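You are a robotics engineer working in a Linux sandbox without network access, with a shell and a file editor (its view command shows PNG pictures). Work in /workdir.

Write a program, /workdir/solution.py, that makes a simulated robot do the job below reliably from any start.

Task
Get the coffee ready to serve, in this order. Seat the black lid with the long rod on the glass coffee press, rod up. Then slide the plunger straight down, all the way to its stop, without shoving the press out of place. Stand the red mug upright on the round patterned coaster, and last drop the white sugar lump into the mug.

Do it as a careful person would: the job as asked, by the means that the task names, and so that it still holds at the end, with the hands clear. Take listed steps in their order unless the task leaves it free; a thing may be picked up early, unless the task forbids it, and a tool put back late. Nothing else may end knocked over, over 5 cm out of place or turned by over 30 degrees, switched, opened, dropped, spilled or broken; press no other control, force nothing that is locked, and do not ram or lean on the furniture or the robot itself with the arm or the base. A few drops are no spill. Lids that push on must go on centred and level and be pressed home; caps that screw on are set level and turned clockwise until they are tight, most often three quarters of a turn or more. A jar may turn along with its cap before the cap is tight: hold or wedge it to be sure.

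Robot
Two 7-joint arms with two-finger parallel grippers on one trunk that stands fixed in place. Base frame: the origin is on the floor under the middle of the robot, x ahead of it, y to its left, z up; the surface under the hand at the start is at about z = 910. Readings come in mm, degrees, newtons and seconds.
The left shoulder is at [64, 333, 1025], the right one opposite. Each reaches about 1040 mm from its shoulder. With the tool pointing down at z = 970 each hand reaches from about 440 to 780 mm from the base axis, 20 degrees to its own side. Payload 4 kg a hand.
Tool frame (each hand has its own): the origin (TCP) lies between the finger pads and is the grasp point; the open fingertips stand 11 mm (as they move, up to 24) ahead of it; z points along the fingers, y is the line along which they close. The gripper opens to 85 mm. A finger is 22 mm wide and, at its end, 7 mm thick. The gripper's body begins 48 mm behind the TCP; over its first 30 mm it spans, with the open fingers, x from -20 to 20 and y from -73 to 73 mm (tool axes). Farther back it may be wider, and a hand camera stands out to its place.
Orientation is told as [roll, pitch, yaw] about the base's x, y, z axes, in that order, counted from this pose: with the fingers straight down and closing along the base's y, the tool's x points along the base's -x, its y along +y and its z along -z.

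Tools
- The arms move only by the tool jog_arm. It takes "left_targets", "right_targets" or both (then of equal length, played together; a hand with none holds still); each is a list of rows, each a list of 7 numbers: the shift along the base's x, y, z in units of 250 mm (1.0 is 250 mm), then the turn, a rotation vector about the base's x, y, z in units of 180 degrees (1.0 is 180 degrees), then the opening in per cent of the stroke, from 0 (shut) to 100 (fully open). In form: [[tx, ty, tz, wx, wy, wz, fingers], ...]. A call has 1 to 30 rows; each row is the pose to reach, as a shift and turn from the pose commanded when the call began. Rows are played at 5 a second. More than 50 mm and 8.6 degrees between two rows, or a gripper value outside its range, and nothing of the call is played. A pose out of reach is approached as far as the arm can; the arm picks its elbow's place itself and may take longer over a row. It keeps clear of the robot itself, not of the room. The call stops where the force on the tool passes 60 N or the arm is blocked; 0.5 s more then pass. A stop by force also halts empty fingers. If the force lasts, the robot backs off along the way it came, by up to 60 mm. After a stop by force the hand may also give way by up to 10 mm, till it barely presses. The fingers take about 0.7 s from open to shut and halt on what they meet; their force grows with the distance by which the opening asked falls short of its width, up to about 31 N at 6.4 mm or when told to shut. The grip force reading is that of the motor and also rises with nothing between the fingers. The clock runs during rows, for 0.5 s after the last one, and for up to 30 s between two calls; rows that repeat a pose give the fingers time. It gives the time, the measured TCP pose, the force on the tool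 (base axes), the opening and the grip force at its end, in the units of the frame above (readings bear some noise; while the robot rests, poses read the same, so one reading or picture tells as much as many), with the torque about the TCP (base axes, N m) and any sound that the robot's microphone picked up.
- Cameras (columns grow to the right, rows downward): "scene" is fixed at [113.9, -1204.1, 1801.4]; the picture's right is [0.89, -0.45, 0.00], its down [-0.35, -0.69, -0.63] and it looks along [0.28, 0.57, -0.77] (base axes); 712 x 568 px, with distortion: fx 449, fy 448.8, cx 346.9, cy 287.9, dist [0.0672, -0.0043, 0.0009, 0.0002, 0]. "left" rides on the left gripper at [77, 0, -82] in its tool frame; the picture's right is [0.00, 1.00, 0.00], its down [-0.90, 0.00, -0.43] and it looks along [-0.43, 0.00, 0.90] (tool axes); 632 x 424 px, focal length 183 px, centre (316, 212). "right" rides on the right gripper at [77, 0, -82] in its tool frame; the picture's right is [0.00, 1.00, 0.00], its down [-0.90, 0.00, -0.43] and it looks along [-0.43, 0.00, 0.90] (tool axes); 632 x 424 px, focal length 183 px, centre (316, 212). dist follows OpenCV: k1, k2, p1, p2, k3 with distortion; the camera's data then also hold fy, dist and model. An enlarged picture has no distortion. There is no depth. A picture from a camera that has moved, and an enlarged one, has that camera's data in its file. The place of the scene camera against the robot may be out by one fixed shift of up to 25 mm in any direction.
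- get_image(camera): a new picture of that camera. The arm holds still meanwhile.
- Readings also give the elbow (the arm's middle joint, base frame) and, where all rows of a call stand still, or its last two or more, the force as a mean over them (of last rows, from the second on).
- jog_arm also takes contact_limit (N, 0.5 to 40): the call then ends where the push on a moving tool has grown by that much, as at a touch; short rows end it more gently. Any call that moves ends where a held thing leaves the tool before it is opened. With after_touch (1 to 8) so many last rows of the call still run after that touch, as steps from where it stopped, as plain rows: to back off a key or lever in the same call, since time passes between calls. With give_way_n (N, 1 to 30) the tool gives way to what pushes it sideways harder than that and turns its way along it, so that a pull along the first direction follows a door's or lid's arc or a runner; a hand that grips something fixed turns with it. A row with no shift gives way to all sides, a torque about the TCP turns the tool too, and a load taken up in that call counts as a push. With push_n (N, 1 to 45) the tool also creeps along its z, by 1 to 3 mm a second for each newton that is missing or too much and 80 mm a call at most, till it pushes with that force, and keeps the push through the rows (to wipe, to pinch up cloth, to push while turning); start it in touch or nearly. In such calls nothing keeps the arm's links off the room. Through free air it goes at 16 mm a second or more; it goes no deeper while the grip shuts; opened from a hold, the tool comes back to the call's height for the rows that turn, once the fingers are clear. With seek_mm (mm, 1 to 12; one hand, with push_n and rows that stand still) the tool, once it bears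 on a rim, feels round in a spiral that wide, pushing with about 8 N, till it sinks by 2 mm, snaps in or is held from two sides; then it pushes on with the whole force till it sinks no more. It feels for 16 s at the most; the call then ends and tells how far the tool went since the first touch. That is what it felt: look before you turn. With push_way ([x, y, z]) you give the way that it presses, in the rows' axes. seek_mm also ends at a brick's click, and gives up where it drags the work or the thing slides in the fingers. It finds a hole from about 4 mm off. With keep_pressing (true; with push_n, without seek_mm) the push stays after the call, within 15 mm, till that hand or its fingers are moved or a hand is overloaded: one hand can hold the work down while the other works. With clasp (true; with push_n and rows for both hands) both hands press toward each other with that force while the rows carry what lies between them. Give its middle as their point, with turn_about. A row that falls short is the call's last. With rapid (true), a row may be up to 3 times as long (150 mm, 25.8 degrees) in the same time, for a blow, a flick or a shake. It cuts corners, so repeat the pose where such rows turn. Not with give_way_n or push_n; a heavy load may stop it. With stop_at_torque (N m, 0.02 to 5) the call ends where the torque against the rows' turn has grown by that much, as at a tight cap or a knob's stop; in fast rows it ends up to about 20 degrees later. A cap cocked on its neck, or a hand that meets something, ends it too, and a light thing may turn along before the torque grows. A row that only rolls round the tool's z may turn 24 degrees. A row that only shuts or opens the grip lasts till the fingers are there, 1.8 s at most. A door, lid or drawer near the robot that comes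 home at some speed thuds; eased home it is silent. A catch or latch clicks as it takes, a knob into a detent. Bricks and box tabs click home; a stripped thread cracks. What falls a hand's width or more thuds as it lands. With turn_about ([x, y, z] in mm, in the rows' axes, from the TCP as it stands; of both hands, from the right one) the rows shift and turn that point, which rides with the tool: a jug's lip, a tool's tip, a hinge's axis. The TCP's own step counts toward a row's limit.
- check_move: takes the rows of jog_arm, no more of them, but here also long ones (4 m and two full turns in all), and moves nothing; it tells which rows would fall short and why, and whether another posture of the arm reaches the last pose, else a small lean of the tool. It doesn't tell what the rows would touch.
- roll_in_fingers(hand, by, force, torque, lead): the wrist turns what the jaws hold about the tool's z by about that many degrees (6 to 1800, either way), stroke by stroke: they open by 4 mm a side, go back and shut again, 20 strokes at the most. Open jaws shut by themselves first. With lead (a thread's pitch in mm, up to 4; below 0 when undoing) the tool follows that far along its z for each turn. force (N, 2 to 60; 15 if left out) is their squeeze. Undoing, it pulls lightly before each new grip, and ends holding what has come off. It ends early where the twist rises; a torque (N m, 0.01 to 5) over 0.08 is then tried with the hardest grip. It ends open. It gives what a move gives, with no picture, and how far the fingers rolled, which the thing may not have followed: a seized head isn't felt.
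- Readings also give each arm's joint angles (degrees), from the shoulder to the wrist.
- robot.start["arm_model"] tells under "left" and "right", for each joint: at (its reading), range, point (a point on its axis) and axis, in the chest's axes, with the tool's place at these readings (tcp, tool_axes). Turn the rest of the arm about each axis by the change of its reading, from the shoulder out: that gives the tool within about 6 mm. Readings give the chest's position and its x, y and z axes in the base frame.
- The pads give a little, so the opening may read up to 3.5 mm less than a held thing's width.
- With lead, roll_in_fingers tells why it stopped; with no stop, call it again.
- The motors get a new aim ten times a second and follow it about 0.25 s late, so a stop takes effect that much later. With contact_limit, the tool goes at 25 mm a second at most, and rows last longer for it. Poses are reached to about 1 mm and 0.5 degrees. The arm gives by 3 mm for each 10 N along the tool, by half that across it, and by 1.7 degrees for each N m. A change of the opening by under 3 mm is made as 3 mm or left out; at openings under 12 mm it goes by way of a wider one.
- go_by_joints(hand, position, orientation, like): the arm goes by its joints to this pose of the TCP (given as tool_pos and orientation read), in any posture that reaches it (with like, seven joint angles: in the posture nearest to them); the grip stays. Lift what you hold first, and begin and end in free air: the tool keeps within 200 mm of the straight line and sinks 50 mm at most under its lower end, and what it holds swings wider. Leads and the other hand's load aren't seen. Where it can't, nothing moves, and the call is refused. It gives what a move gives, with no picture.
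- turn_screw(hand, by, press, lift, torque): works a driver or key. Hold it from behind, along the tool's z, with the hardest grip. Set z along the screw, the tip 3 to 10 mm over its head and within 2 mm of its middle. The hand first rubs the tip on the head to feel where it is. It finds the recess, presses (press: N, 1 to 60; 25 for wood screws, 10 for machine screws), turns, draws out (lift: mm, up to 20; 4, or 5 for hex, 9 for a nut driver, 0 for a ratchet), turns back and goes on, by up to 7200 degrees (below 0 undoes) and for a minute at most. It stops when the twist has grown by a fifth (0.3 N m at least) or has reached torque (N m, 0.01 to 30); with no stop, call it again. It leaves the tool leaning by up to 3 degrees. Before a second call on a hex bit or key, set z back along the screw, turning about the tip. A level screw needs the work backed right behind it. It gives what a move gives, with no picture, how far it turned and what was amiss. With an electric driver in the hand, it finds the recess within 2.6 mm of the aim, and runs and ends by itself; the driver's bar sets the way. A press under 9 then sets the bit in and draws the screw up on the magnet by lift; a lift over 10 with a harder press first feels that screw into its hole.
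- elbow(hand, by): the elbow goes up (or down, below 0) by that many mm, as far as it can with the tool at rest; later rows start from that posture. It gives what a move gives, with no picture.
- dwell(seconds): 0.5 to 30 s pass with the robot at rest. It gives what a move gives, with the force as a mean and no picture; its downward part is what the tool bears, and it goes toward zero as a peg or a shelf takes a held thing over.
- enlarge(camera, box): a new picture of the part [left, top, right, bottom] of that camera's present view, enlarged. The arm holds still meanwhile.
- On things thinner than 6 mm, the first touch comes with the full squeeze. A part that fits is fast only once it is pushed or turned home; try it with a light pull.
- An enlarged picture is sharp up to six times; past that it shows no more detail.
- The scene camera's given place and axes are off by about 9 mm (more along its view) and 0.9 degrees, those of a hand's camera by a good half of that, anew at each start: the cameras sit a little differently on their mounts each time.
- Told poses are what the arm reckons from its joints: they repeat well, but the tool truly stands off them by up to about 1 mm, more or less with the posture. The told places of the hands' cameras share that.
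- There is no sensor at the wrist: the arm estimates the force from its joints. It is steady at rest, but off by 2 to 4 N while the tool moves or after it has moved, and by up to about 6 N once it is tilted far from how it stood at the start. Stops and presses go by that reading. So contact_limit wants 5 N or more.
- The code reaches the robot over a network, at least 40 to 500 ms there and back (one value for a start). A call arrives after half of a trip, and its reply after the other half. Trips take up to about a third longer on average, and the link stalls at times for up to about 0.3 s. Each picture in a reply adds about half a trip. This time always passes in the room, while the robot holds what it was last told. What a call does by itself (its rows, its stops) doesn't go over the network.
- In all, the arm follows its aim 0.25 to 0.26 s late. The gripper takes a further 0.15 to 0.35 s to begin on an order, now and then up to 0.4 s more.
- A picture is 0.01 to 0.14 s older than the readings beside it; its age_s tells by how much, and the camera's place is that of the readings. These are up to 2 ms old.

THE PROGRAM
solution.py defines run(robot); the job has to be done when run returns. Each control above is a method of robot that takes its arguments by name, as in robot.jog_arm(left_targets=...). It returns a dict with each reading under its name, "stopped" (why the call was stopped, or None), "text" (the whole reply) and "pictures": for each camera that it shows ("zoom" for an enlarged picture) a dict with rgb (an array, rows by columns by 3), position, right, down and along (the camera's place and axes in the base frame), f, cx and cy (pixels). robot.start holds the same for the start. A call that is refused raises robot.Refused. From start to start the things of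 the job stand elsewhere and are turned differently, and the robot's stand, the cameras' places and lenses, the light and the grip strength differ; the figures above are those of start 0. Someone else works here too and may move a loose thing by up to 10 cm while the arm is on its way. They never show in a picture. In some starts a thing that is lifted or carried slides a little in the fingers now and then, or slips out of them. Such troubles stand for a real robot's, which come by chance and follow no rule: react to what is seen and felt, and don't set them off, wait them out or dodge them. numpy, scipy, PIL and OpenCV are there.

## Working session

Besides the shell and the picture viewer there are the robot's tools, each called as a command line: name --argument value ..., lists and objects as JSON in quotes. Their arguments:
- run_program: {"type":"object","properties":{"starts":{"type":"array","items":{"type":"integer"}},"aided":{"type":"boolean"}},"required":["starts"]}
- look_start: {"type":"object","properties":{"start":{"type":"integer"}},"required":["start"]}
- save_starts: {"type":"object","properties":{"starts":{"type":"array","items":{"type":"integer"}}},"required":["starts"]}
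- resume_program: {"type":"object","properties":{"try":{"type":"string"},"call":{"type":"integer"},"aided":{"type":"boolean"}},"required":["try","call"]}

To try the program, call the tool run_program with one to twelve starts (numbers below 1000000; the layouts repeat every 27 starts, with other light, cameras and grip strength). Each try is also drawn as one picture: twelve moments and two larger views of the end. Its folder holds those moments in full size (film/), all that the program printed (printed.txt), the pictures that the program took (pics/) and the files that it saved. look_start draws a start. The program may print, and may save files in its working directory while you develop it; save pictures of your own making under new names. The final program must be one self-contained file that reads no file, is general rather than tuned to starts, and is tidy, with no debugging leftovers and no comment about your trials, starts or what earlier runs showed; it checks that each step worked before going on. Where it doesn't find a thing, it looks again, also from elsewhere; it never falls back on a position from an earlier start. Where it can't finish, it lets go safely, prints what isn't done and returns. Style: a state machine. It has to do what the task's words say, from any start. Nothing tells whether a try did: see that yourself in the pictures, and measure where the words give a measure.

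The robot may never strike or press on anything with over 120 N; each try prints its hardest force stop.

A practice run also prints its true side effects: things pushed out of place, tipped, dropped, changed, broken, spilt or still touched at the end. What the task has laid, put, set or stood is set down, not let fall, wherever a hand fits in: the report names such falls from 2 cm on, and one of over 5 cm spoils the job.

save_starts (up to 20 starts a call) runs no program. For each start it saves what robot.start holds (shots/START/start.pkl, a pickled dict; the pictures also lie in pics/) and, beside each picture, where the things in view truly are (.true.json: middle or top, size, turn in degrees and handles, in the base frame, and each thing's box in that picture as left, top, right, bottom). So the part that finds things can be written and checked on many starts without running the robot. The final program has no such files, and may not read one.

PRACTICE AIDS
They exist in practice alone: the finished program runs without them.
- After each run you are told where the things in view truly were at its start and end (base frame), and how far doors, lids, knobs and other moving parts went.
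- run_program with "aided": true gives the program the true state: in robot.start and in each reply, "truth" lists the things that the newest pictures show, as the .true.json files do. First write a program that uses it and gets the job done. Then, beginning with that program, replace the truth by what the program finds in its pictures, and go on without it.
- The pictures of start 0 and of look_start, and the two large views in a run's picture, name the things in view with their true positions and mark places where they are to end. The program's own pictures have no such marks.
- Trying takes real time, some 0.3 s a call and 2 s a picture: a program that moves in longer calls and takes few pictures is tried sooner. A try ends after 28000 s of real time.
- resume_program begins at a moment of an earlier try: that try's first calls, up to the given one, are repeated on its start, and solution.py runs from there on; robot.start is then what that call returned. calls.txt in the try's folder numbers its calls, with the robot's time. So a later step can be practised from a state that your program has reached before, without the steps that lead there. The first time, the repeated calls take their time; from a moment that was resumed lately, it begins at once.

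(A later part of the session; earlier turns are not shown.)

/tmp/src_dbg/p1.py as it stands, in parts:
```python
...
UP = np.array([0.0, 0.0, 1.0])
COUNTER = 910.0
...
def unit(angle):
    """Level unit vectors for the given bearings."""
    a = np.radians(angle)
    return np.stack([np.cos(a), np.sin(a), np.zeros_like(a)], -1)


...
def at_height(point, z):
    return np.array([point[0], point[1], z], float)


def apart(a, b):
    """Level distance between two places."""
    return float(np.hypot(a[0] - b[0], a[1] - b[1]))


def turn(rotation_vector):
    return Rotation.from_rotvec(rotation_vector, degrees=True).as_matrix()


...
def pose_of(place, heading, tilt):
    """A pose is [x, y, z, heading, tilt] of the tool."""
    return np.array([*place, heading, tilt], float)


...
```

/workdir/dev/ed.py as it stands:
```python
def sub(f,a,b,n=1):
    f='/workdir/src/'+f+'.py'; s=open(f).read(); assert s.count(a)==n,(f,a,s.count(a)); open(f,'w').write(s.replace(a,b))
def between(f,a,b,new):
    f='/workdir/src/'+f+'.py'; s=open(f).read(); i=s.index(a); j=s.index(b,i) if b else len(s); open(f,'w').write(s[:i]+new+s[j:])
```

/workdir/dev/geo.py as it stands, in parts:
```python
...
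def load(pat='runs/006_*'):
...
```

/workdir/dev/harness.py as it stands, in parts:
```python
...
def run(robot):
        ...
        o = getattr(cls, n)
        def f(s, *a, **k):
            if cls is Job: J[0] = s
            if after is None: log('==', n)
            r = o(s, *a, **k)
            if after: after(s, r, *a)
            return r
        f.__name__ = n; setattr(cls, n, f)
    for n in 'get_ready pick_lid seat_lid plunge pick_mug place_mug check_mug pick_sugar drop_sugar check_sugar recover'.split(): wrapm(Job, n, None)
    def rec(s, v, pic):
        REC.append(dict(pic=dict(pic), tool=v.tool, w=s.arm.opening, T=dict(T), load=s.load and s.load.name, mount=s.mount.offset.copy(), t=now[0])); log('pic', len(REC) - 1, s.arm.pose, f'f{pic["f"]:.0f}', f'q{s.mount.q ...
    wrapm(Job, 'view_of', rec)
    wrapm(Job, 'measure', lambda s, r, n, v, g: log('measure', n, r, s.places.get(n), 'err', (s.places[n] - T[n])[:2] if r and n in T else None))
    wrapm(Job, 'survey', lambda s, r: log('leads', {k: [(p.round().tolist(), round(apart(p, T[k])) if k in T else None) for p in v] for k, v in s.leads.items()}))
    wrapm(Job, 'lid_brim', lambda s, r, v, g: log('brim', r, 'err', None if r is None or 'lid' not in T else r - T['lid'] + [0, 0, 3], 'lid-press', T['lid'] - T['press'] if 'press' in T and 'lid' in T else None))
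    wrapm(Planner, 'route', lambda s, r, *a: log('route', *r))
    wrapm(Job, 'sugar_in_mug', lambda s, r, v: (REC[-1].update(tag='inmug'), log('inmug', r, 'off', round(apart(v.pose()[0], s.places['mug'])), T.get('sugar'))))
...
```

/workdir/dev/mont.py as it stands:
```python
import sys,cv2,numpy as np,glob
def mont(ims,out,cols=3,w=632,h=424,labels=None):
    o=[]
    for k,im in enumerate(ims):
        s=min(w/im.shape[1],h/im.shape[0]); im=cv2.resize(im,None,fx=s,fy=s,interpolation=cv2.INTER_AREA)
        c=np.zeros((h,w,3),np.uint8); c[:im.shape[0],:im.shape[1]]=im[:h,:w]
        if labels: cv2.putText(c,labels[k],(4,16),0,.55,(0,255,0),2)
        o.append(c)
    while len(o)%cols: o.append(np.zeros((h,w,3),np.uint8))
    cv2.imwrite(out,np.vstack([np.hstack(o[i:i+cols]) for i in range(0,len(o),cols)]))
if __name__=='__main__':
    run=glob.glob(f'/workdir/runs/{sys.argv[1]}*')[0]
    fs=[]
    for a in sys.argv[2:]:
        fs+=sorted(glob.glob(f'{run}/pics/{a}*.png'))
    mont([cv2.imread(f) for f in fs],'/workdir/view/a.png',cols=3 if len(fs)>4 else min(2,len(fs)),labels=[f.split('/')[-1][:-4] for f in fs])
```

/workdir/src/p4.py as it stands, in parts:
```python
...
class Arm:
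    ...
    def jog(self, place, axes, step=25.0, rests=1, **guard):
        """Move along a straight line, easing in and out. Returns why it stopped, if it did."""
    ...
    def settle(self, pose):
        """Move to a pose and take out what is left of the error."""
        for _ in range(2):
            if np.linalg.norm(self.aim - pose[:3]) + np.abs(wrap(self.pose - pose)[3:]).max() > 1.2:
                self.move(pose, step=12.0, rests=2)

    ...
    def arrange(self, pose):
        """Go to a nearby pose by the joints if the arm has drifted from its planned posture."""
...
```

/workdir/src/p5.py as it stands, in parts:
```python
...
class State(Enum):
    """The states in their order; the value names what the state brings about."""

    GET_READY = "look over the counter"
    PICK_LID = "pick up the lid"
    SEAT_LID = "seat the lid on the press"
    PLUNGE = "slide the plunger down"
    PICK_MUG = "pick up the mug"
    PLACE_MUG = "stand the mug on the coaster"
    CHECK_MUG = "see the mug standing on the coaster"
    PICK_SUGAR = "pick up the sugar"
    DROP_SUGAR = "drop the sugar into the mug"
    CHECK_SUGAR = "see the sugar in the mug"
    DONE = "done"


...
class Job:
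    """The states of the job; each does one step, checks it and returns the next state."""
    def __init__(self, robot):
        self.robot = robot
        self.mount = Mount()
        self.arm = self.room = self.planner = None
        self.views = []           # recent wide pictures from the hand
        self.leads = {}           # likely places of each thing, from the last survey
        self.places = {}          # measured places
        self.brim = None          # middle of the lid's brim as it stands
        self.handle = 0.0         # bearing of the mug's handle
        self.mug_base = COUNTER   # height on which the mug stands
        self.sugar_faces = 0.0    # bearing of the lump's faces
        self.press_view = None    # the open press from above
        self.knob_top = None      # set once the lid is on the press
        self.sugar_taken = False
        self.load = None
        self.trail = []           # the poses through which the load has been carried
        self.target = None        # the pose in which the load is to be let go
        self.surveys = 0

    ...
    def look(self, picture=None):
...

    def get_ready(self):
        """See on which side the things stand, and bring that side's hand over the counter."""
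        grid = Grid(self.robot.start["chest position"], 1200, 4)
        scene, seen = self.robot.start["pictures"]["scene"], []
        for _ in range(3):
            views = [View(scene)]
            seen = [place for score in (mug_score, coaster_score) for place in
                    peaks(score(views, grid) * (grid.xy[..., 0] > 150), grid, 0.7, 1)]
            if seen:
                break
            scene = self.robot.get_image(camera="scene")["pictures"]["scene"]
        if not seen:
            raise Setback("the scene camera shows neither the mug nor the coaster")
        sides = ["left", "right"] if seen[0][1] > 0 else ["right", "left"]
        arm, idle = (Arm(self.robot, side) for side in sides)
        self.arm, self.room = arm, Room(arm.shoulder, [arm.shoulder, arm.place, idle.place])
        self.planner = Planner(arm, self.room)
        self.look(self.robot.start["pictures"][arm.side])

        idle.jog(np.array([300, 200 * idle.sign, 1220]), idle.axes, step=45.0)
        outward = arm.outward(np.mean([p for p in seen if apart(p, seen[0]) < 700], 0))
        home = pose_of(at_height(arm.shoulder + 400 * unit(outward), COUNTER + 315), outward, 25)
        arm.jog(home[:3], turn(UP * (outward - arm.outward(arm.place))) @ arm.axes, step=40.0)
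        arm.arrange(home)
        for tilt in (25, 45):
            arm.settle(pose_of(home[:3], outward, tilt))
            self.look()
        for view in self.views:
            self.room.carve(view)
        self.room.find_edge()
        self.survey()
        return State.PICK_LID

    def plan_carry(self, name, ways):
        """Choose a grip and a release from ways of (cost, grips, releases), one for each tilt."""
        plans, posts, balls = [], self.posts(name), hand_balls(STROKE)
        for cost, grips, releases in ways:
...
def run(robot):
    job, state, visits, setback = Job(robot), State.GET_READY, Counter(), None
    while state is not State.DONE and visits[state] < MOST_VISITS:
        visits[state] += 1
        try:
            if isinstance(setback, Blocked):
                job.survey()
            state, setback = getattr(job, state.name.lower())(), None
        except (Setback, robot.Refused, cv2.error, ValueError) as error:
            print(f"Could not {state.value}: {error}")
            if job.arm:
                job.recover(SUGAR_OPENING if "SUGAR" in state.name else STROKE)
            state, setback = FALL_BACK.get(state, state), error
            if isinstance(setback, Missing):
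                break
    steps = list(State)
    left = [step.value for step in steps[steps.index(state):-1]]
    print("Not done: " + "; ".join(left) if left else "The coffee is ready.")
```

```bash
cd /workdir && cat > /tmp/e.py <<'E'
exec(open('dev/ed.py').read())
sub('p5','''    GET_READY = "look over the counter"
''','''    CHOOSE_ARM = "see where the things stand"
    GET_READY = "look over the counter"
''')
sub('p5','''    def get_ready(self):
        """See on which side the things stand, and bring that side's hand over the counter."""
''','''    def choose_arm(self):
        """See on which side the things stand, and draw the other side's hand out of the way."""
''')
sub('p5','''        self.look(self.robot.start["pictures"][arm.side])

        idle.jog(np.array([300, 200 * idle.sign, 1220]), idle.axes, step=45.0)
        outward = arm.outward(np.mean([p for p in seen if apart(p, seen[0]) < 700], 0))
        home = pose_of(at_height(arm.shoulder + 400 * unit(outward), COUNTER + 315), outward, 25)
        arm.jog(home[:3], turn(UP * (outward - arm.outward(arm.place))) @ arm.axes, step=40.0)
        arm.arrange(home)
        for tilt in (25, 45):
            arm.settle(pose_of(home[:3], outward, tilt))
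            self.look()
''','''        self.look(self.robot.start["pictures"][arm.side])
        idle.jog(np.array([300, 200 * idle.sign, 1220]), idle.axes, step=45.0)
        outward = arm.outward(np.mean([p for p in seen if apart(p, seen[0]) < 700], 0))
        lookout = at_height(arm.shoulder + 400 * unit(outward), COUNTER + 315)
        self.lookout = pose_of(lookout, outward, 25)
        return State.GET_READY

    def get_ready(self):
        """Bring the hand over the counter, by the joints so that the elbow does not swing out."""
        arm, place, outward = self.arm, self.lookout[:3], self.lookout[3]
        try:
            arm.arrange(self.lookout)
        except self.robot.Refused:
            arm.jog(place, turn(UP * (outward - arm.outward(arm.place))) @ arm.axes)
            arm.arrange(self.lookout)
        for tilt in (25, 45):
            arm.settle(pose_of(place, outward, tilt))
            self.look()
''')
sub('p5','''        self.views = []  ''','''        self.lookout = None       # the first pose over the counter
        self.views = []  ''')
sub('p5','Job(robot), State.GET_READY,','Job(robot), State.CHOOSE_ARM,')
E
python3 /tmp/e.py; sed -i "s/for n in 'get_ready /for n in 'choose_arm get_ready /" dev/harness.py
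cat > dev/t26.py <<'E'
import sys,glob,json,cv2; sys.path.insert(0,'dev')
from mont import mont
fs=sorted(f for f in glob.glob(f'runs/{sys.argv[1]}/pics/*.png') if 'zoom' not in f and int(sys.argv[2])<=int(f.split('/')[-1][:3])<=int(sys.argv[3]))
for f in fs: j=json.load(open(f[:-3]+'json')); print(f.split('/')[-1],[round(x) for x in j['position']],end='; ')
mont([cv2.imread(f) for f in fs],'view/a.png',4,420,282,[f.split('/')[-1][:3] for f in fs])
E
awk '$2>160 && $2<240' runs/028_start100/calls.txt | sed 's/jog_arm/j/; s/ s / /' | tr '\n' ';'; echo; ls runs/028_start100/pics | grep left.png | tr '\n' ' '
```

```text
92 161.3 j;93 164.6 j;94 164.8 get_image;95 167.0 j;96 169.4 j;97 172.3 j;98 173.6 go_by_joints;99 176.3 j;100 176.4 get_image;101 178.8 j;102 181.5 j;103 184.6 j;104 186.5 j;105 188.4 j;106 188.5 get_image;107 191.3 j;108 191.5 get_image;109 194.2 j;110 194.4 get_image;111 196.5 j;112 199.8 j;113 199.9 get_image;114 202.2 j;115 204.1 j;116 206.5 j;117 209.6 j;118 211.4 j;119 211.5 get_image;120 213.4 j;121 213.6 get_image;122 215.7 j;123 219.0 j;124 219.1 get_image;125 221.6 j;126 223.8 j;127 226.8 j;128 226.9 get_image;129 230.0 j;130 232.4 j;131 232.6 get_image;132 234.4 j;133 236.3 j;134 239.1 j;
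000_left.png 006_left.png 008_left.png 015_left.png 018_left.png 022_left.png 027_left.png 036_left.png 039_left.png 048_left.png 054_left.png 067_left.png 071_left.png 077_left.png 080_left.png 086_left.png 097_left.png 106_left.png 111_left.png 113_left.png 117_left.png 124_left.png 131_left.png 133_left.png 135_left.png 139_left.png 146_left.png 148_left.png 152_left.png 156_left.png 160_left.png 166_left.png 171_left.png 176_left.png 181_left.png 185_left.png 198_left.png 201_left.png 206_left.png 210_left.png 214_left.png 219_left.png 
```

```bash
cd /workdir && ls && wc -l src/*.py && python3 dev/t26.py 028_start100 111 160
```

```text
dev
pics
runs
shots
solution.py
src
start0
view
   92 src/p1.py
  181 src/p2.py
  190 src/p3.py
  301 src/p4.py
  739 src/p5.py
 1503 total
111_left.png [800, 345, 1199]; 113_left.png [822, 346, 1164]; 117_left.png [822, 346, 1094]; 124_left.png [725, 406, 1135]; 131_left.png [738, 447, 1199]; 133_left.png [763, 460, 1167]; 135_left.png [766, 449, 1166]; 139_left.png [767, 450, 1096]; 146_left.png [745, 446, 1199]; 148_left.png [774, 449, 1164]; 152_left.png [774, 449, 1094]; 156_left.png [683, 436, 1135]; 160_left.png [793, 611, 1135]; 
```

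View /workdir/view/a.png

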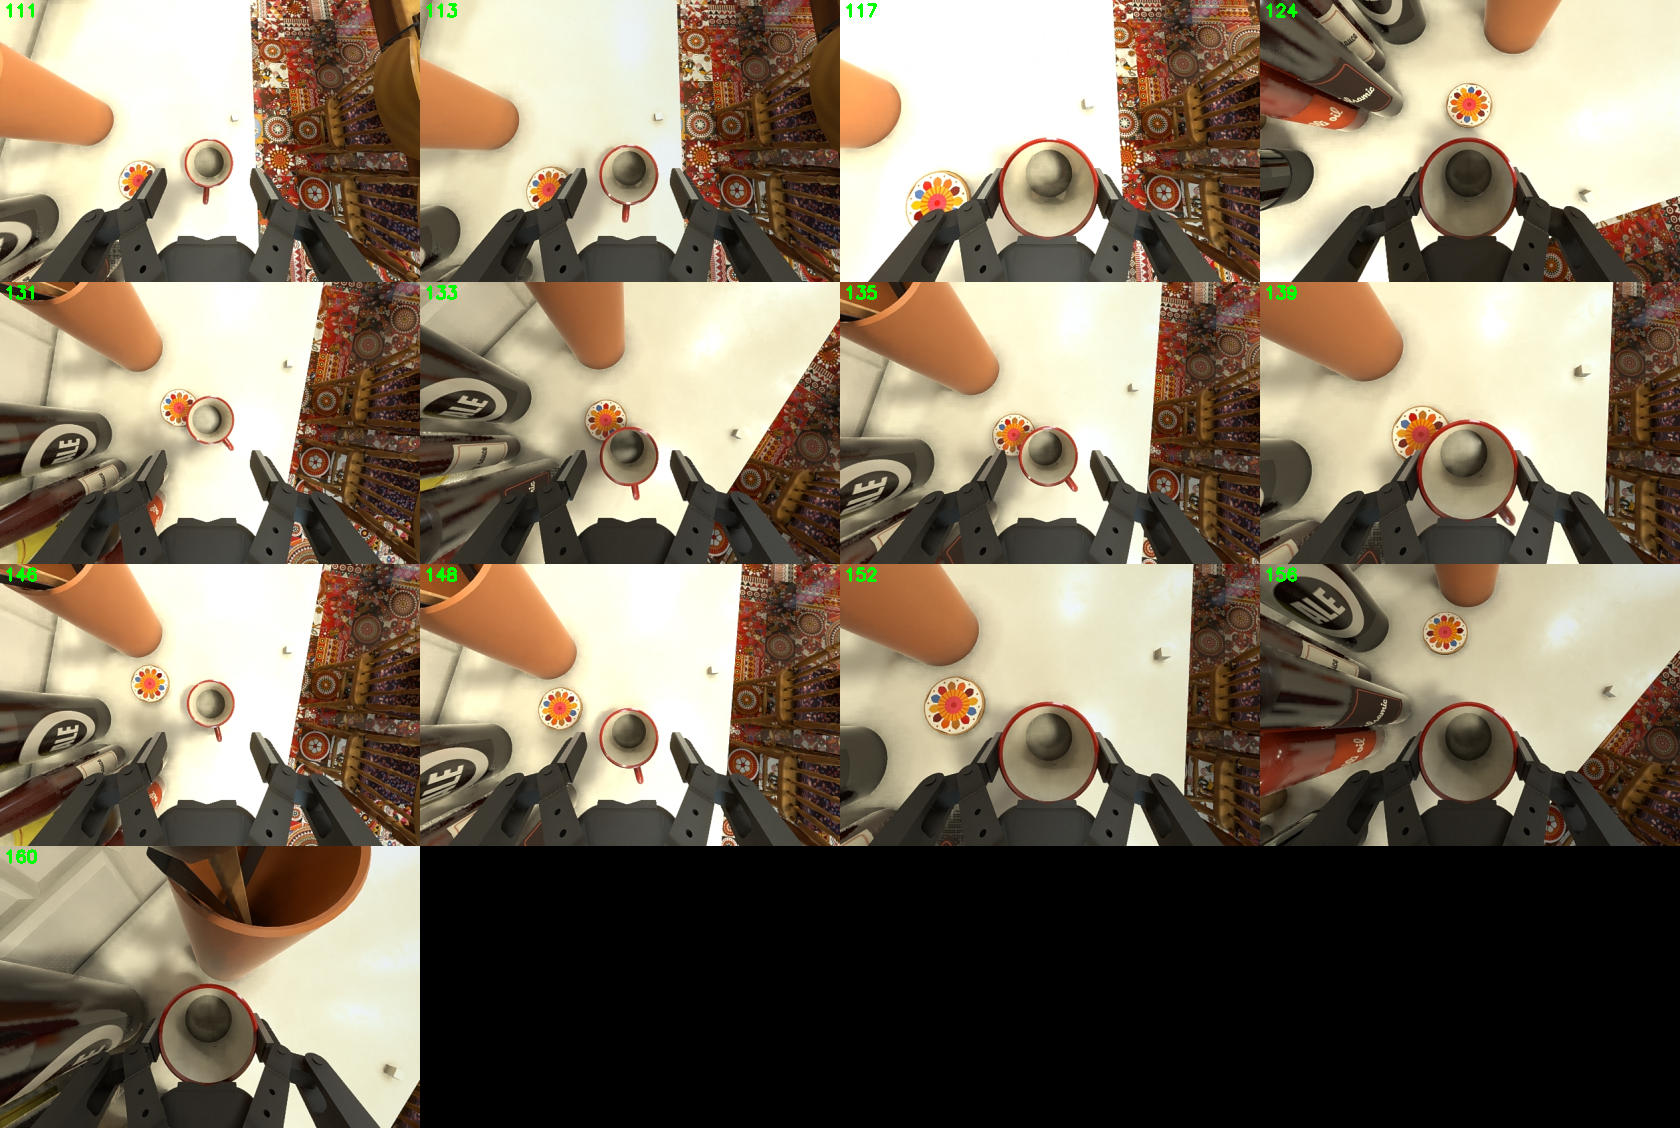

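```bash
cd /workdir && cat src/p5.py
```

```text
# ------------------------------------------------------------------ the job

SEATED = COUNTER + PRESS_HEIGHT - LID_SKIRT      # height of the lid's base on the press
CARRY = 40.0                                     # a load that slides down still clears flat things
ROD_GRIP, MUG_GRIP = 113.0, 76.0                 # heights of the grips above the things' bases
SUGAR_OPENING = 42.0                             # the fingers go around the lump this far open
SCORES = {"lid": (lid_score, 0.3), "press": (press_score, 0.3), "mug": (mug_score, 0.45),
          "coaster": (coaster_score, 0.45), "sugar": (sugar_score, 0.15)}
TOPS = {"lid": 110.0, "press": 150.0, "mug": 90.0, "coaster": 50.0, "sugar": 30.0}
# Radius that a thing covers on the map, and the height up to which it may show there.
FOOTPRINTS = {"lid": (70, np.inf), "press": (72, np.inf), "mug": (62, np.inf),
              "coaster": (58, COUNTER + 150), "sugar": (25, COUNTER + 80)}
# Openings between which the shut fingers hold a thing properly.
GRIP_WIDTHS = {"lid": (ROD_WIDTH - 1.5, ROD_WIDTH + 4),
               "mug": (2 * MUG_RADIUS - 6, 2 * MUG_RADIUS + 4),
               "sugar": (SUGAR_HEIGHT - 3, SUGAR_WIDTH + 4)}

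# What is held: the pose it was taken in, and its middle and its bulk in the tool frame.
Load = namedtuple("Load", "name home width middle balls")


class State(Enum):
    """The states in their order; the value names what the state brings about."""

    CHOOSE_ARM = "see where the things stand"
    GET_READY = "look over the counter"
    PICK_LID = "pick up the lid"
    SEAT_LID = "seat the lid on the press"
    PLUNGE = "slide the plunger down"
    PICK_MUG = "pick up the mug"
    PLACE_MUG = "stand the mug on the coaster"
    CHECK_MUG = "see the mug standing on the coaster"
    PICK_SUGAR = "pick up the sugar"
    DROP_SUGAR = "drop the sugar into the mug"
    CHECK_SUGAR = "see the sugar in the mug"
    DONE = "done"


# Where to go on after a setback, if not in the same state.
FALL_BACK = {State.SEAT_LID: State.PICK_LID, State.PLACE_MUG: State.PICK_MUG,
             State.DROP_SUGAR: State.CHECK_MUG}
MOST_VISITS = 10


def fingertip(heading, tilt, opening):
    """From the TCP to the lowest edge of the fingertips."""
    return tool_axes(heading, tilt) @ [-11, 0, 24 - 13 * (opening / STROKE) ** 2.5]


class Job:
    """The states of the job; each does one step, checks it and returns the next state."""

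    def __init__(self, robot):
        self.robot = robot
        self.mount = Mount()
        self.arm = self.room = self.planner = None
        self.lookout = None       # the first pose over the counter
        self.views = []           # recent wide pictures from the hand
        self.leads = {}           # likely places of each thing, from the last survey
        self.places = {}          # measured places
        self.brim = None          # middle of the lid's brim as it stands
        self.handle = 0.0         # bearing of the mug's handle
        self.mug_base = COUNTER   # height on which the mug stands
        self.sugar_faces = 0.0    # bearing of the lump's faces
        self.press_view = None    # the open press from above
        self.knob_top = None      # set once the lid is on the press
        self.sugar_taken = False
        self.load = None
        self.trail = []           # the poses through which the load has been carried
        self.target = None        # the pose in which the load is to be let go
        self.surveys = 0

    # ---- looking

    def view_of(self, picture):
        return View(picture, self.mount, (self.arm.place, self.arm.axes), self.arm.opening)

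    def look(self, picture=None):
        picture = picture or self.robot.get_image(camera=self.arm.side)["pictures"][self.arm.side]
        if len(self.views) < 6:
            self.mount.calibrate(picture)
        view = self.view_of(picture)
        if not self.load and self.mount.quality > 0.5:
            self.room.carve(view)
        self.views.append(view)
        return view

    def zoom(self, view, point, radius):
        """An enlarged picture of what lies within `radius` mm of a point in a wide view."""
        size = np.array(view.light.shape[::-1])
        half = view.f * radius / np.linalg.norm(point - view.pose()[0])
        half = np.clip(half, size[1] / 12, size[1] / 2) * size / size[1]
        middle = np.clip(view.project(point), half, size - half)
        box = np.r_[middle - half, middle + half].round().astype(int).tolist()
        return self.view_of(self.robot.enlarge(camera=self.arm.side, box=box)["pictures"]["zoom"])

    def look_down(self, place, height, aside=0, keenness=0.5):
        """Bring the camera over a place, or `aside` short of it, as nearly as is safe, and look."""
        self.open_hand()
        options = []
        for back, swing, tilt, rise in product((0, 20, 40, 60, 100, 150, 210, 280),
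                                               range(-60, 61, 15), range(15, 66, 10), (0, 60, 120)):
            heading = self.arm.outward(place) + swing
            slant = np.degrees(np.arctan2(back, height + rise - COUNTER))
            if back >= aside and -22 < slant - (tilt - 25) < 25:
                camera = at_height(place, height + rise) - back * unit(heading)
                pose = pose_of(camera - tool_axes(heading, tilt) @ Mount.ORIGIN, heading, tilt)
                cost = keenness * back + rise / 4 + abs(swing) / 5 + abs(tilt - 30) / 4
                options.append((cost, [pose]))
        self.travel(self.choose(options, "look from")[0])
        return self.look()

    def measure(self, name, view, guess):
        """Find a thing exactly in a view from above, up to 130 mm from the guess."""
        score, least = (band_score, 0.4) if name == "press" else SCORES[name]
        grid = Grid(guess, 240, 2)
        scores = score([view], grid) * (grid.distance(guess) < 130)
        found = peaks(scores, grid, least)
        for place in [guess, *found] if name in self.places else [*found, guess]:
            place = getattr(self, "measure_" + name)(view, place)
            if place is not None:
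                self.places[name] = at_height(place, COUNTER)
                self.leads.pop(name, None)
                self.room.clear(place, *FOOTPRINTS[name])
                return True
        return False

    def lid_brim(self, view, guess):
        """The middle of the lid's brim in space, from its place and size in an enlarged view."""
        close = self.zoom(view, guess, 80)
        fits = [fit_circle(close, close.light, guess + UP * dz, LID_RADIUS, 8, 0.12, True)
                for dz in (-15, 0, 15)]
        best = max(fits, key=lambda fit: fit.support)
        return best.centre if best.support > 0.5 else None

    def measure_lid(self, view, place):
        brim = self.lid_brim(view, at_height(place, COUNTER + LID_BRIM + 5))
        if brim is None or not -6 < brim[2] - COUNTER - LID_BRIM < 45:
            return None
        self.brim = brim
        return brim

    def measure_press(self, view, place):
        band = at_height(place, COUNTER + BAND_TOP)
        close = self.zoom(view, band, 70)
        fit = fit_circle(close, np.log(close.light + 0.15), band, BAND_RADIUS, 5, 0.25)
        if fit.support < 0.5:
            return None
        self.press_view, self.knob_top = view, None
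        return fit.centre

    @staticmethod
    def mug_rim(view, guess):
        """The middle of the mug's rim in space."""
        fit = fit_circle(view, view.red, guess, MUG_BORE, 8, any_height=True)
        return fit.centre if fit.support > 0.7 else None

    def measure_mug(self, view, place):
        rim = self.mug_rim(view, at_height(place, COUNTER + MUG_HEIGHT + COASTER_HEIGHT / 2))
        if rim is None or not -5 < rim[2] - COUNTER - MUG_HEIGHT < COASTER_HEIGHT + 5:
            return None
        views = [v for v in self.views[-2:] if v is view or self.shows_mug(v, rim)]
        handle, clarity = handle_bearing(views, rim - MUG_HEIGHT * UP)
        if clarity > 0.15:
            self.handle = handle
        elif "mug" not in self.places or apart(self.places["mug"], rim) > 10:
            return None
        self.mug_base = rim[2] - MUG_HEIGHT
        self.room.clear(rim + 62 * unit(self.handle), 30)
        return rim

    def shows_mug(self, view, rim):
        seen = self.mug_rim(view, rim)
        return seen is not None and apart(seen, rim) < 4

    def measure_coaster(self, view, place):
        grid = Grid(place, 50, 0.5)
        pink = view.plan(view.red - view.yellow, grid, COUNTER + COASTER_HEIGHT)
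        pink = np.nan_to_num(pink)
        for _ in range(6):
            heart = pink * (grid.distance(place) < 16)
            weight = (heart - 0.5 * heart.max()).clip(0) + 1e-9
            place = np.tensordot(weight, grid.xy) / weight.sum()
        grid = Grid(place, 100, 2)
        score = np.nan_to_num(coaster_score([view], grid))[grid.distance(place) < 4]
        return place if score.max() > 0.3 else None

    def coaster_under_mug(self):
        """The middle of the covered coaster, from the near half of its brown edge."""
        mug = self.places["mug"]
        close = self.zoom(self.look_down(mug, COUNTER + 230, aside=140), mug, 70)
        camera = at_height(close.pose()[0], COUNTER)
        near = close.disc(camera, apart(camera, mug))
        fit = fit_circle(close, np.where(near, -close.yellow, np.nan), mug, COASTER_RADIUS, 10)
        return fit.centre if fit.support > 0.4 else None

    def measure_sugar(self, view, place):
        top = at_height(place, COUNTER + SUGAR_HEIGHT)
        lump = fit_lump(self.zoom(view, top, 45), top, 12)
        if lump is None:
            return None
        self.sugar_faces = lump.bearing
        return lump.centre

    def sugar_in_mug(self, view):
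        rim = at_height(self.places["mug"], self.mug_base + MUG_HEIGHT)
        floor = rim - MUG_DEPTH * UP
        close = self.zoom(view, floor, 45)
        inside = close.disc(rim, MUG_BORE - 1.5) & close.disc(floor, MUG_FLOOR_RADIUS - 1.5)
        return fit_lump(close, floor + (SUGAR_HEIGHT + 2) * UP, 28, inside) is not None

    def survey(self):
        """Look along the counter from several places and note where each thing may be."""
        first = len(self.views) if self.surveys else 0
        spots = self.room.spots(self.surveys)
        self.surveys += 1
        if apart(spots[-1], self.arm.place) < apart(spots[0], self.arm.place):
            spots = spots[::-1]
        for spot in spots:
            with suppress(Blocked):
                self.look_down(spot, COUNTER + 400)
                self.room.find_edge()
        if len(self.views) == first:
            raise Blocked("there is no clear way to look over the counter")
        grid = Grid(spots.mean(0), 690, 3)
        self.leads = {}
        for name, (score, least) in SCORES.items():
            scores = score(self.views[first:], grid) * self.room.work_area(grid)
            self.leads[name] = peaks(scores, grid, least)

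    def locate(self, name):
        """Go and look at a thing from above; search the counter anew if it is not there."""
        for round_ in range(4):
            if round_:
                self.survey()
            others = [place for other, place in self.places.items()
                      if other != name and {name, other} != {"mug", "coaster"}]
            guesses = [self.places[name]] if name in self.places else []
            guesses += [lead for lead in self.leads.get(name, [])
                        if all(apart(lead, place) > 45 for place in others)]
            for guess in guesses:
                if self.measure(name, self.look_down(guess, COUNTER + TOPS[name] + 200), guess):
                    return self.places[name]
            self.places.pop(name, None)
        raise Missing(f"the {name} is not to be seen")

    def still_there(self, name, pose):
        """Measure a thing anew from a pose over it; tells whether it has kept its place."""
        before, opening = self.places[name], self.arm.asked
        self.travel(pose)
        if not self.measure(name, self.look(), before) and apart(self.locate(name), before) < 8:
            self.arm.grip(opening)
            self.travel(pose)
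        return apart(self.places[name], before) < 8

    # ---- moving

    def posts(self, *left_out):
        """The things of the job as upright cylinders for the arm to keep away from."""
        shapes = {"lid": [(52, 42), (14, KNOB_TOP)], "mug": [(42, MUG_HEIGHT + COASTER_HEIGHT)],
                  "press": [(50, PRESS_HEIGHT)]}
        if self.knob_top:
            shapes["press"] = [(52, PRESS_HEIGHT + 20), (14, self.knob_top - COUNTER)]
            if "lid" not in self.places:
                del shapes["lid"]
        posts = []
        for name, parts in shapes.items():
            known = [self.places[name]] if name in self.places else self.leads.get(name, [])[:1]
            if known and name not in left_out and not (self.load and self.load.name == name):
                posts += [Post(known[0], radius, COUNTER + top) for radius, top in parts]
                if name == "mug" and name in self.places:
                    posts.append(Post(known[0] + 60 * unit(self.handle), 20, COUNTER + 85))
        return posts

    def balls(self, opening=None):
        balls = hand_balls(self.arm.opening if opening is None else opening)
        return np.concatenate([balls, self.load.balls]) if self.load else balls

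    def choose(self, options, purpose, *left_out, opening=None):
        _, poses = self.planner.choose(options, self.posts(*left_out), self.balls(opening))
        if poses is None:
            raise Blocked(f"there is no safe pose to {purpose}")
        return poses

    def follow(self, waypoints):
        """Go through free air, in short pieces so that the arm keeps its planned posture."""
        for end in waypoints:
            start, end = self.arm.unwound(self.arm.pose), self.arm.unwound(end)
            pieces = int(np.ceil(np.linalg.norm((end - start) * [1, 1, 1, 5, 5]) / 200 - 0.03))
            for pose in np.linspace(start, end, pieces + 1)[1:]:
                self.arm.move(pose, step=22.0 if self.load else 36.0)
                self.feel_load()
                self.arm.arrange(pose)
            self.trail.append(end)

    def travel(self, goal):
        self.follow(self.planner.route(self.arm.pose, goal, self.posts(), self.balls()))
        self.arm.settle(goal)
        self.feel_load()

    def carry_up(self, goal, distance):
        """Keep the load low until `distance` from a high goal, so that it cannot fall far."""
        low, options = self.load.home[2] + CARRY, []
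        for place in goal[:3] + distance * unit(np.arange(0.0, 360.0, 15.0)):
            pose = pose_of(place, self.arm.outward(place) + self.arm.swing(goal), goal[4])
            options.append((apart(place, self.load.home) / 4, [raised(pose, low - pose[2]), pose]))
        for pose in (*self.choose(options, f"lift the {self.load.name}"), goal):
< truncated lines 309-442 >
...es["lid"], self.places["press"]
            grip, self.target = self.plan_carry("lid", [
                (4 * abs(tilt - 35), self.headings(lid, COUNTER + ROD_GRIP, tilt, (0, 100)),
                 self.headings(press, SEATED + ROD_GRIP, tilt, (0, 80)))
                for tilt in (32, 35, 38)])
            if (self.still_there("press", self.target)
                    and self.still_there("lid", raised(grip, 100))):
                break
        else:
            raise Setback("the lid and the press do not stay in their places")
        lid = self.places["lid"]
        grip[:2] = lid[:2]
        self.arm.settle(raised(grip, 90))
        self.reach_around("lid", grip)
        if self.measure_lid(self.look(), lid) is None or apart(self.brim, lid) > 3:
            raise Setback("the lid is not between the fingers")
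        disc = [[*(lid + 28 * unit(a) + 25 * UP), 25] for a in range(0, 360, 60)]
        self.take("lid", self.brim, disc)
        return State.SEAT_LID

    def press_unmoved(self, view):
        """The lid hides the glass, but the tip of its handle must be where it was, if it shows."""
        before, now = (press_handle_marks(v, self.places["press"]) for v in (self.press_view, view))
        handle = ndimage.uniform_filter1d(np.nan_to_num(before), 3, mode="wrap").argmax()
        return not (before[handle] > 0.3 and now[handle] < 0.35 * before[handle])

    def hanging_brim(self, view):
        """Measure the lid in the fingers. It may have moved up its rod, but not to a side."""
        expected = self.load_middle()
        brim = self.lid_brim(view, expected)
        if brim is None or apart(brim, expected) > 5 or abs(brim[2] - expected[2]) > 12:
            raise Setback("the lid has shifted in the fingers")
        return brim

    def dip(self, brim, opening):
        """Lower the hanging lid a little way into an opening.

        Returns None if it enters; else the side on which it catches, from how the wrist gives.
        """
        rod = brim - self.arm.place
        axis = (rod / np.linalg.norm(rod) - UP) / 2    # it may have swung or slid aside
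        on_rim = opening - rod - LID_BRIM * axis
        for height in (10, 3):
            self.arm.jog(on_rim + height * UP, self.arm.axes, step=5.0, rests=3)
        unloaded = self.arm.axes
        self.arm.lower(on_rim - 5 * UP, 12)
        give = Rotation.from_matrix(self.arm.axes @ unloaded.T).as_rotvec(degrees=True)
        brim = self.hanging_brim(self.look())
        self.load = self.load._replace(middle=(brim - self.arm.place) @ self.arm.axes)
        if brim[2] < opening[2] + LID_BRIM - 2.5:
            return None
        side = np.cross(UP, give)
        return side / max(np.linalg.norm(side), 0.15)

    def seat_lid(self):
        """The lid has about a millimetre of play in the glass; it is never dragged on the rim."""
        aim = at_height(self.places["press"], COUNTER + PRESS_HEIGHT)
        hover = raised(self.target, 35)
        self.carry_up(raised(hover, 35), 125)
        self.hanging_brim(self.look())
        for _ in range(6):
            self.arm.move(hover, step=8.0, rests=2)
            self.feel_load()
            view = self.look()
            brim = self.hanging_brim(view)
            if not self.press_unmoved(view):
                raise Setback("the press no longer stands where it was measured")
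            caught = self.dip(brim, aim)
            if caught is None:
                return self.press_home()
            aim = aim - 0.7 * caught
        raise Setback("the lid does not go into the glass")

    def press_home(self):
        """Push on until the rod slides through the lid, which shows that the press bears it."""
        rest = self.load_middle()[2] - SEATED - LID_BRIM
        self.arm.lower(self.arm.aim - (rest + 7) * UP, 14)
        if abs(self.hanging_brim(self.look())[2] - SEATED - LID_BRIM) > 4:
            raise Setback("the lid does not come to rest on the press")
        self.let_go(SEATED + KNOB_TOP + 35 - self.arm.place[2])
        return self.note_lid_on_press()

    def note_lid_on_press(self):
        self.knob_top = SEATED + KNOB_TOP
        del self.places["lid"]
        return State.PLUNGE

    def lid_is_seated(self):
        """Look from where the hand is, and if need be from above, for the lid on the press."""
        seat = at_height(self.places["press"], SEATED + LID_BRIM)
        for aside in (None, 0, 100):
            view = self.look() if aside is None else self.look_down(seat, seat[2] + 330, aside)
            grid = Grid(seat, 180, 2)
            cover = grid.ring_mean(view.plan(darkness(view), grid, seat[2]), 0, 48)
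            for guess in [seat] + peaks(cover * (grid.distance(seat) < 110), grid, 0.9):
                brim = self.lid_brim(view, at_height(guess, seat[2]))
                if brim is not None and abs(brim[2] - seat[2]) < 4:
                    self.places["press"] = at_height(brim, COUNTER)
                    self.room.clear(brim, *FOOTPRINTS["press"])
                    return True
        return False

    def plunge(self):
        """Push the knob straight down with the shut fingertips until it stops."""
        options, knob = [], at_height(self.places["press"], SEATED + KNOB_TOP - PLUNGER_TRAVEL)
        for swing, tilt in product(range(-80, 81, 5), range(25, 61, 5)):
            heading = self.arm.outward(knob) + swing
            stop = pose_of(knob - fingertip(heading, tilt, 0), heading, tilt)
            options.append((abs(swing) / 6 + abs(tilt - 35),
                            [stop, raised(stop, PLUNGER_TRAVEL + 14)]))
        stop, top = self.choose(options, "push the plunger", "press")
        self.travel(top)
        if not self.lid_is_seated():
            return State.PICK_LID
        if apart(self.places["press"], knob) > 8:
            return State.PLUNGE
        stop[:2] += (self.places["press"] - knob)[:2]
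        self.travel(raised(stop, PLUNGER_TRAVEL + 14))
        self.arm.grip(0)
        self.arm.lower(raised(stop, 15), 35)
        sliding = self.arm.force[2]
        for _ in range(3):
            felt = self.arm.lower(raised(stop, -10), 15) or self.arm.force[2] > sliding + 8
            if felt and self.arm.place[2] < stop[2] + 4:
                break
        else:
            raise Setback("the plunger's stop was not felt where it should be")
        self.knob_top = SEATED + KNOB_TOP - PLUNGER_TRAVEL
        self.arm.move(raised(stop, 90), step=15.0)
        self.arm.grip(STROKE)
        return State.PICK_MUG if self.lid_is_seated() else State.PICK_LID

    def handle_cost(self, heading, tilt):
        """The mug's handle must lie ahead of the fingertips, or behind them under the hand."""
        angle = abs(wrap(self.handle - heading))
        spare = max(56 - angle, angle - 119 - 0.35 * tilt if tilt <= 60 else -1)
        return 2 * max(12 - spare, 0) if spare >= 0 else np.inf

    def pick_mug(self):
        if "coaster" not in self.places:
            self.locate("coaster")
        self.locate("mug")
        for _ in range(4):
            mug, handle, coaster = self.places["mug"], self.handle, self.places["coaster"]
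            grip, _ = self.plan_carry("mug", [
                (abs(tilt - 35) / 2,
                 self.headings(mug, self.mug_base + MUG_GRIP, tilt, (0, 70), self.handle_cost),
                 self.headings(coaster, COUNTER + COASTER_HEIGHT + MUG_GRIP, tilt, (0, 50)))
                for tilt in range(20, 77, 4)])
            if self.still_there("mug", raised(grip, 70)) and abs(wrap(self.handle - handle)) < 10:
                break
        else:
            raise Setback("the mug does not stay in its place")
        mug = at_height(self.places["mug"], self.mug_base)
        grip[:3] = mug + MUG_GRIP * UP
        self.reach_around("mug", grip)
        if not self.shows_mug(self.look(), mug + MUG_HEIGHT * UP):
            raise Setback("the mug is not between the fingers")
        body = [[*(mug + 45 * UP), 48], [*(mug + 58 * unit(self.handle) + 48 * UP), 28]]
        self.take("mug", mug + MUG_HEIGHT * UP, body)
        return State.PLACE_MUG

    def sight_coaster(self):
        """With the mug in the hand, stop short of the coaster and measure it past the rim."""
        tilt, low = self.load.home[4], COUNTER + MUG_GRIP + CARRY
        ahead, _, above = tool_axes(0.0, tilt) @ Mount.ORIGIN
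        to_coaster, to_rim = above + MUG_GRIP + CARRY, above + MUG_GRIP - MUG_HEIGHT
        hidden = ahead + (MUG_RADIUS - ahead) * to_coaster / to_rim
        for extra in (60, 130, 200):
            coaster, options = self.places["coaster"], []
            for swing, side in product(range(-80, 81, 10), range(-45, 46, 15)):
                heading = self.arm.outward(coaster) + swing
                place = at_height(coaster, low) - (hidden + extra) * unit(heading + side)
                options.append((abs(swing) / 6 + abs(side) / 4 + apart(place, self.arm.place) / 10,
                                [pose_of(place, heading, tilt)]))
            self.travel(self.choose(options, "see the coaster from")[0])
            if self.measure("coaster", self.look(), coaster):
                return self.places["coaster"]
        del self.places["coaster"]
        raise Setback("the coaster is no longer in sight")

    def hanging_base(self):
        """The middle of the held mug's base, from its rim and its floor: it may hang askew."""
        view = self.look()
        rim = self.mug_rim(view, self.load_middle())
        if rim is None:
            raise Setback("the mug has shifted in the fingers")
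        floor = fit_circle(view, np.log(view.light + 0.05), rim - MUG_DEPTH * UP,
                           MUG_FLOOR_RADIUS, 15, any_height=True)
        axis = rim - floor.centre if floor.support > 0.7 else UP
        return rim - MUG_HEIGHT * axis / np.linalg.norm(axis)

    def place_mug(self):
        coaster = self.sight_coaster()
        pose = self.choose(self.headings(coaster, COUNTER + COASTER_HEIGHT + MUG_GRIP,
                                         self.load.home[4], (0, 50)), "set the mug down")[0]
        self.travel(raised(pose, CARRY - COASTER_HEIGHT))
        pose[:3] = coaster + COASTER_HEIGHT * UP + self.arm.place - self.hanging_base()
        self.arm.settle(raised(pose, 12))
        self.set_down(pose[:3])
        self.places["mug"] = coaster
        self.handle += pose[3] - self.load.home[3]
        self.let_go(55)
        return State.CHECK_MUG

    def check_mug(self):
        self.locate("mug")
        coaster = self.coaster_under_mug()
        if coaster is None or apart(coaster, self.places["mug"]) > 10:
            print("The mug does not stand on the middle of the coaster.")
            return State.PICK_MUG
        return State.CHECK_SUGAR if self.sugar_taken else State.PICK_SUGAR

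    def pick_sugar(self):
        self.locate("sugar")
        for _ in range(4):
            sugar, options = self.places["sugar"], []
            outward = self.arm.outward(sugar)
            for quarter, skew, tilt in product(range(4), range(-15, 16, 5), range(5, 61, 5)):
                swing = wrap(self.sugar_faces + 90 * quarter + skew - outward)
                if abs(swing) <= 100:
                    pose = self.pinch(sugar, outward + swing, tilt)
                    options.append((abs(swing) / 8 + abs(skew) + abs(tilt - 15) / 2,
                                    [pose, raised(pose, 70)]))
            grip = self.choose(options, "pick up the sugar", opening=SUGAR_OPENING)[0]
            self.arm.grip(SUGAR_OPENING)
            if self.still_there("sugar", raised(grip, 70)):
                break
        else:
            raise Setback("the sugar does not stay in its place")
        self.reach_around("sugar", self.pinch(self.places["sugar"], *grip[3:]))
        self.take("sugar", self.places["sugar"])
        self.sugar_taken = True
        return State.DROP_SUGAR

    @staticmethod
    def pinch(sugar, heading, tilt):
        """The pose in which the pads, just clear of the counter, cover most of the lump."""
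        slope = np.tan(np.radians(tilt))
        ahead = (min(22 * np.cos(np.radians(tilt)), 8 / slope) - 8 * slope) / 2
        edge = sugar - ahead * unit(heading) + 2 * UP
        return pose_of(edge - fingertip(heading, tilt, SUGAR_WIDTH), heading, tilt)

    def drop_sugar(self):
        """Let go of the lump with the fingertips a little way down in the mug."""
        rim, options = at_height(self.places["mug"], self.mug_base + MUG_HEIGHT), []
        for swing, tilt in product(range(-60, 61, 10), range(10, 71, 5)):
            heading = self.arm.outward(rim) + swing
            tip, depth = fingertip(heading, tilt, SUGAR_WIDTH), 28 * np.cos(np.radians(tilt))
            edges = [rim + ahead * unit(heading) + height * UP for ahead, height in
                     ((-tilt / 2, 25), (tilt / 4 - 10, 25), (tilt / 4 - 10, -depth))]
            options.append((abs(swing) / 6 + tilt / 2,
                            [pose_of(edge - tip, heading, tilt) for edge in edges]))
        short, over, inside = self.choose(options, "reach into the mug", "mug")
        self.carry_up(short, 100)
        self.confirm_rim(rim)
        self.arm.move(over, step=12.0)
        self.arm.lower(inside, 7)
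        self.feel_load()
        self.confirm_rim(rim)
        self.let_go(over[2] - inside[2] + 20, self.load.width + 10)
        return State.CHECK_MUG

    def confirm_rim(self, rim):
        """The shut fingers hide much of the mug, but the far part of its rim shows."""
        view = self.look()
        fit = fit_circle(view, view.red, rim, MUG_BORE, 8)
        if fit.support < 0.45 or apart(fit.centre, rim) > 6:
            raise Setback("the mug is not below the sugar")

    def check_sugar(self):
        mug = self.places["mug"]
        views = (self.look_down(mug, COUNTER + height, keenness=3) for height in (260, 330, 220))
        if not any(map(self.sugar_in_mug, views)):
            print("The sugar is not seen in the mug.")
            return State.PICK_SUGAR
        self.look_down(mug, COUNTER + 380, aside=200)
        return State.DONE


def run(robot):
    job, state, visits, setback = Job(robot), State.CHOOSE_ARM, Counter(), None
    while state is not State.DONE and visits[state] < MOST_VISITS:
        visits[state] += 1
        try:
            if isinstance(setback, Blocked):
                job.survey()
            state, setback = getattr(job, state.name.lower())(), None
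        except (Setback, robot.Refused, cv2.error, ValueError) as error:
            print(f"Could not {state.value}: {error}")
            if job.arm:
                job.recover(SUGAR_OPENING if "SUGAR" in state.name else STROKE)
            state, setback = FALL_BACK.get(state, state), error
            if isinstance(setback, Missing):
                break
    steps = list(State)
    left = [step.value for step in steps[steps.index(state):-1]]
    print("Not done: " + "; ".join(left) if left else "The coffee is ready.")
```

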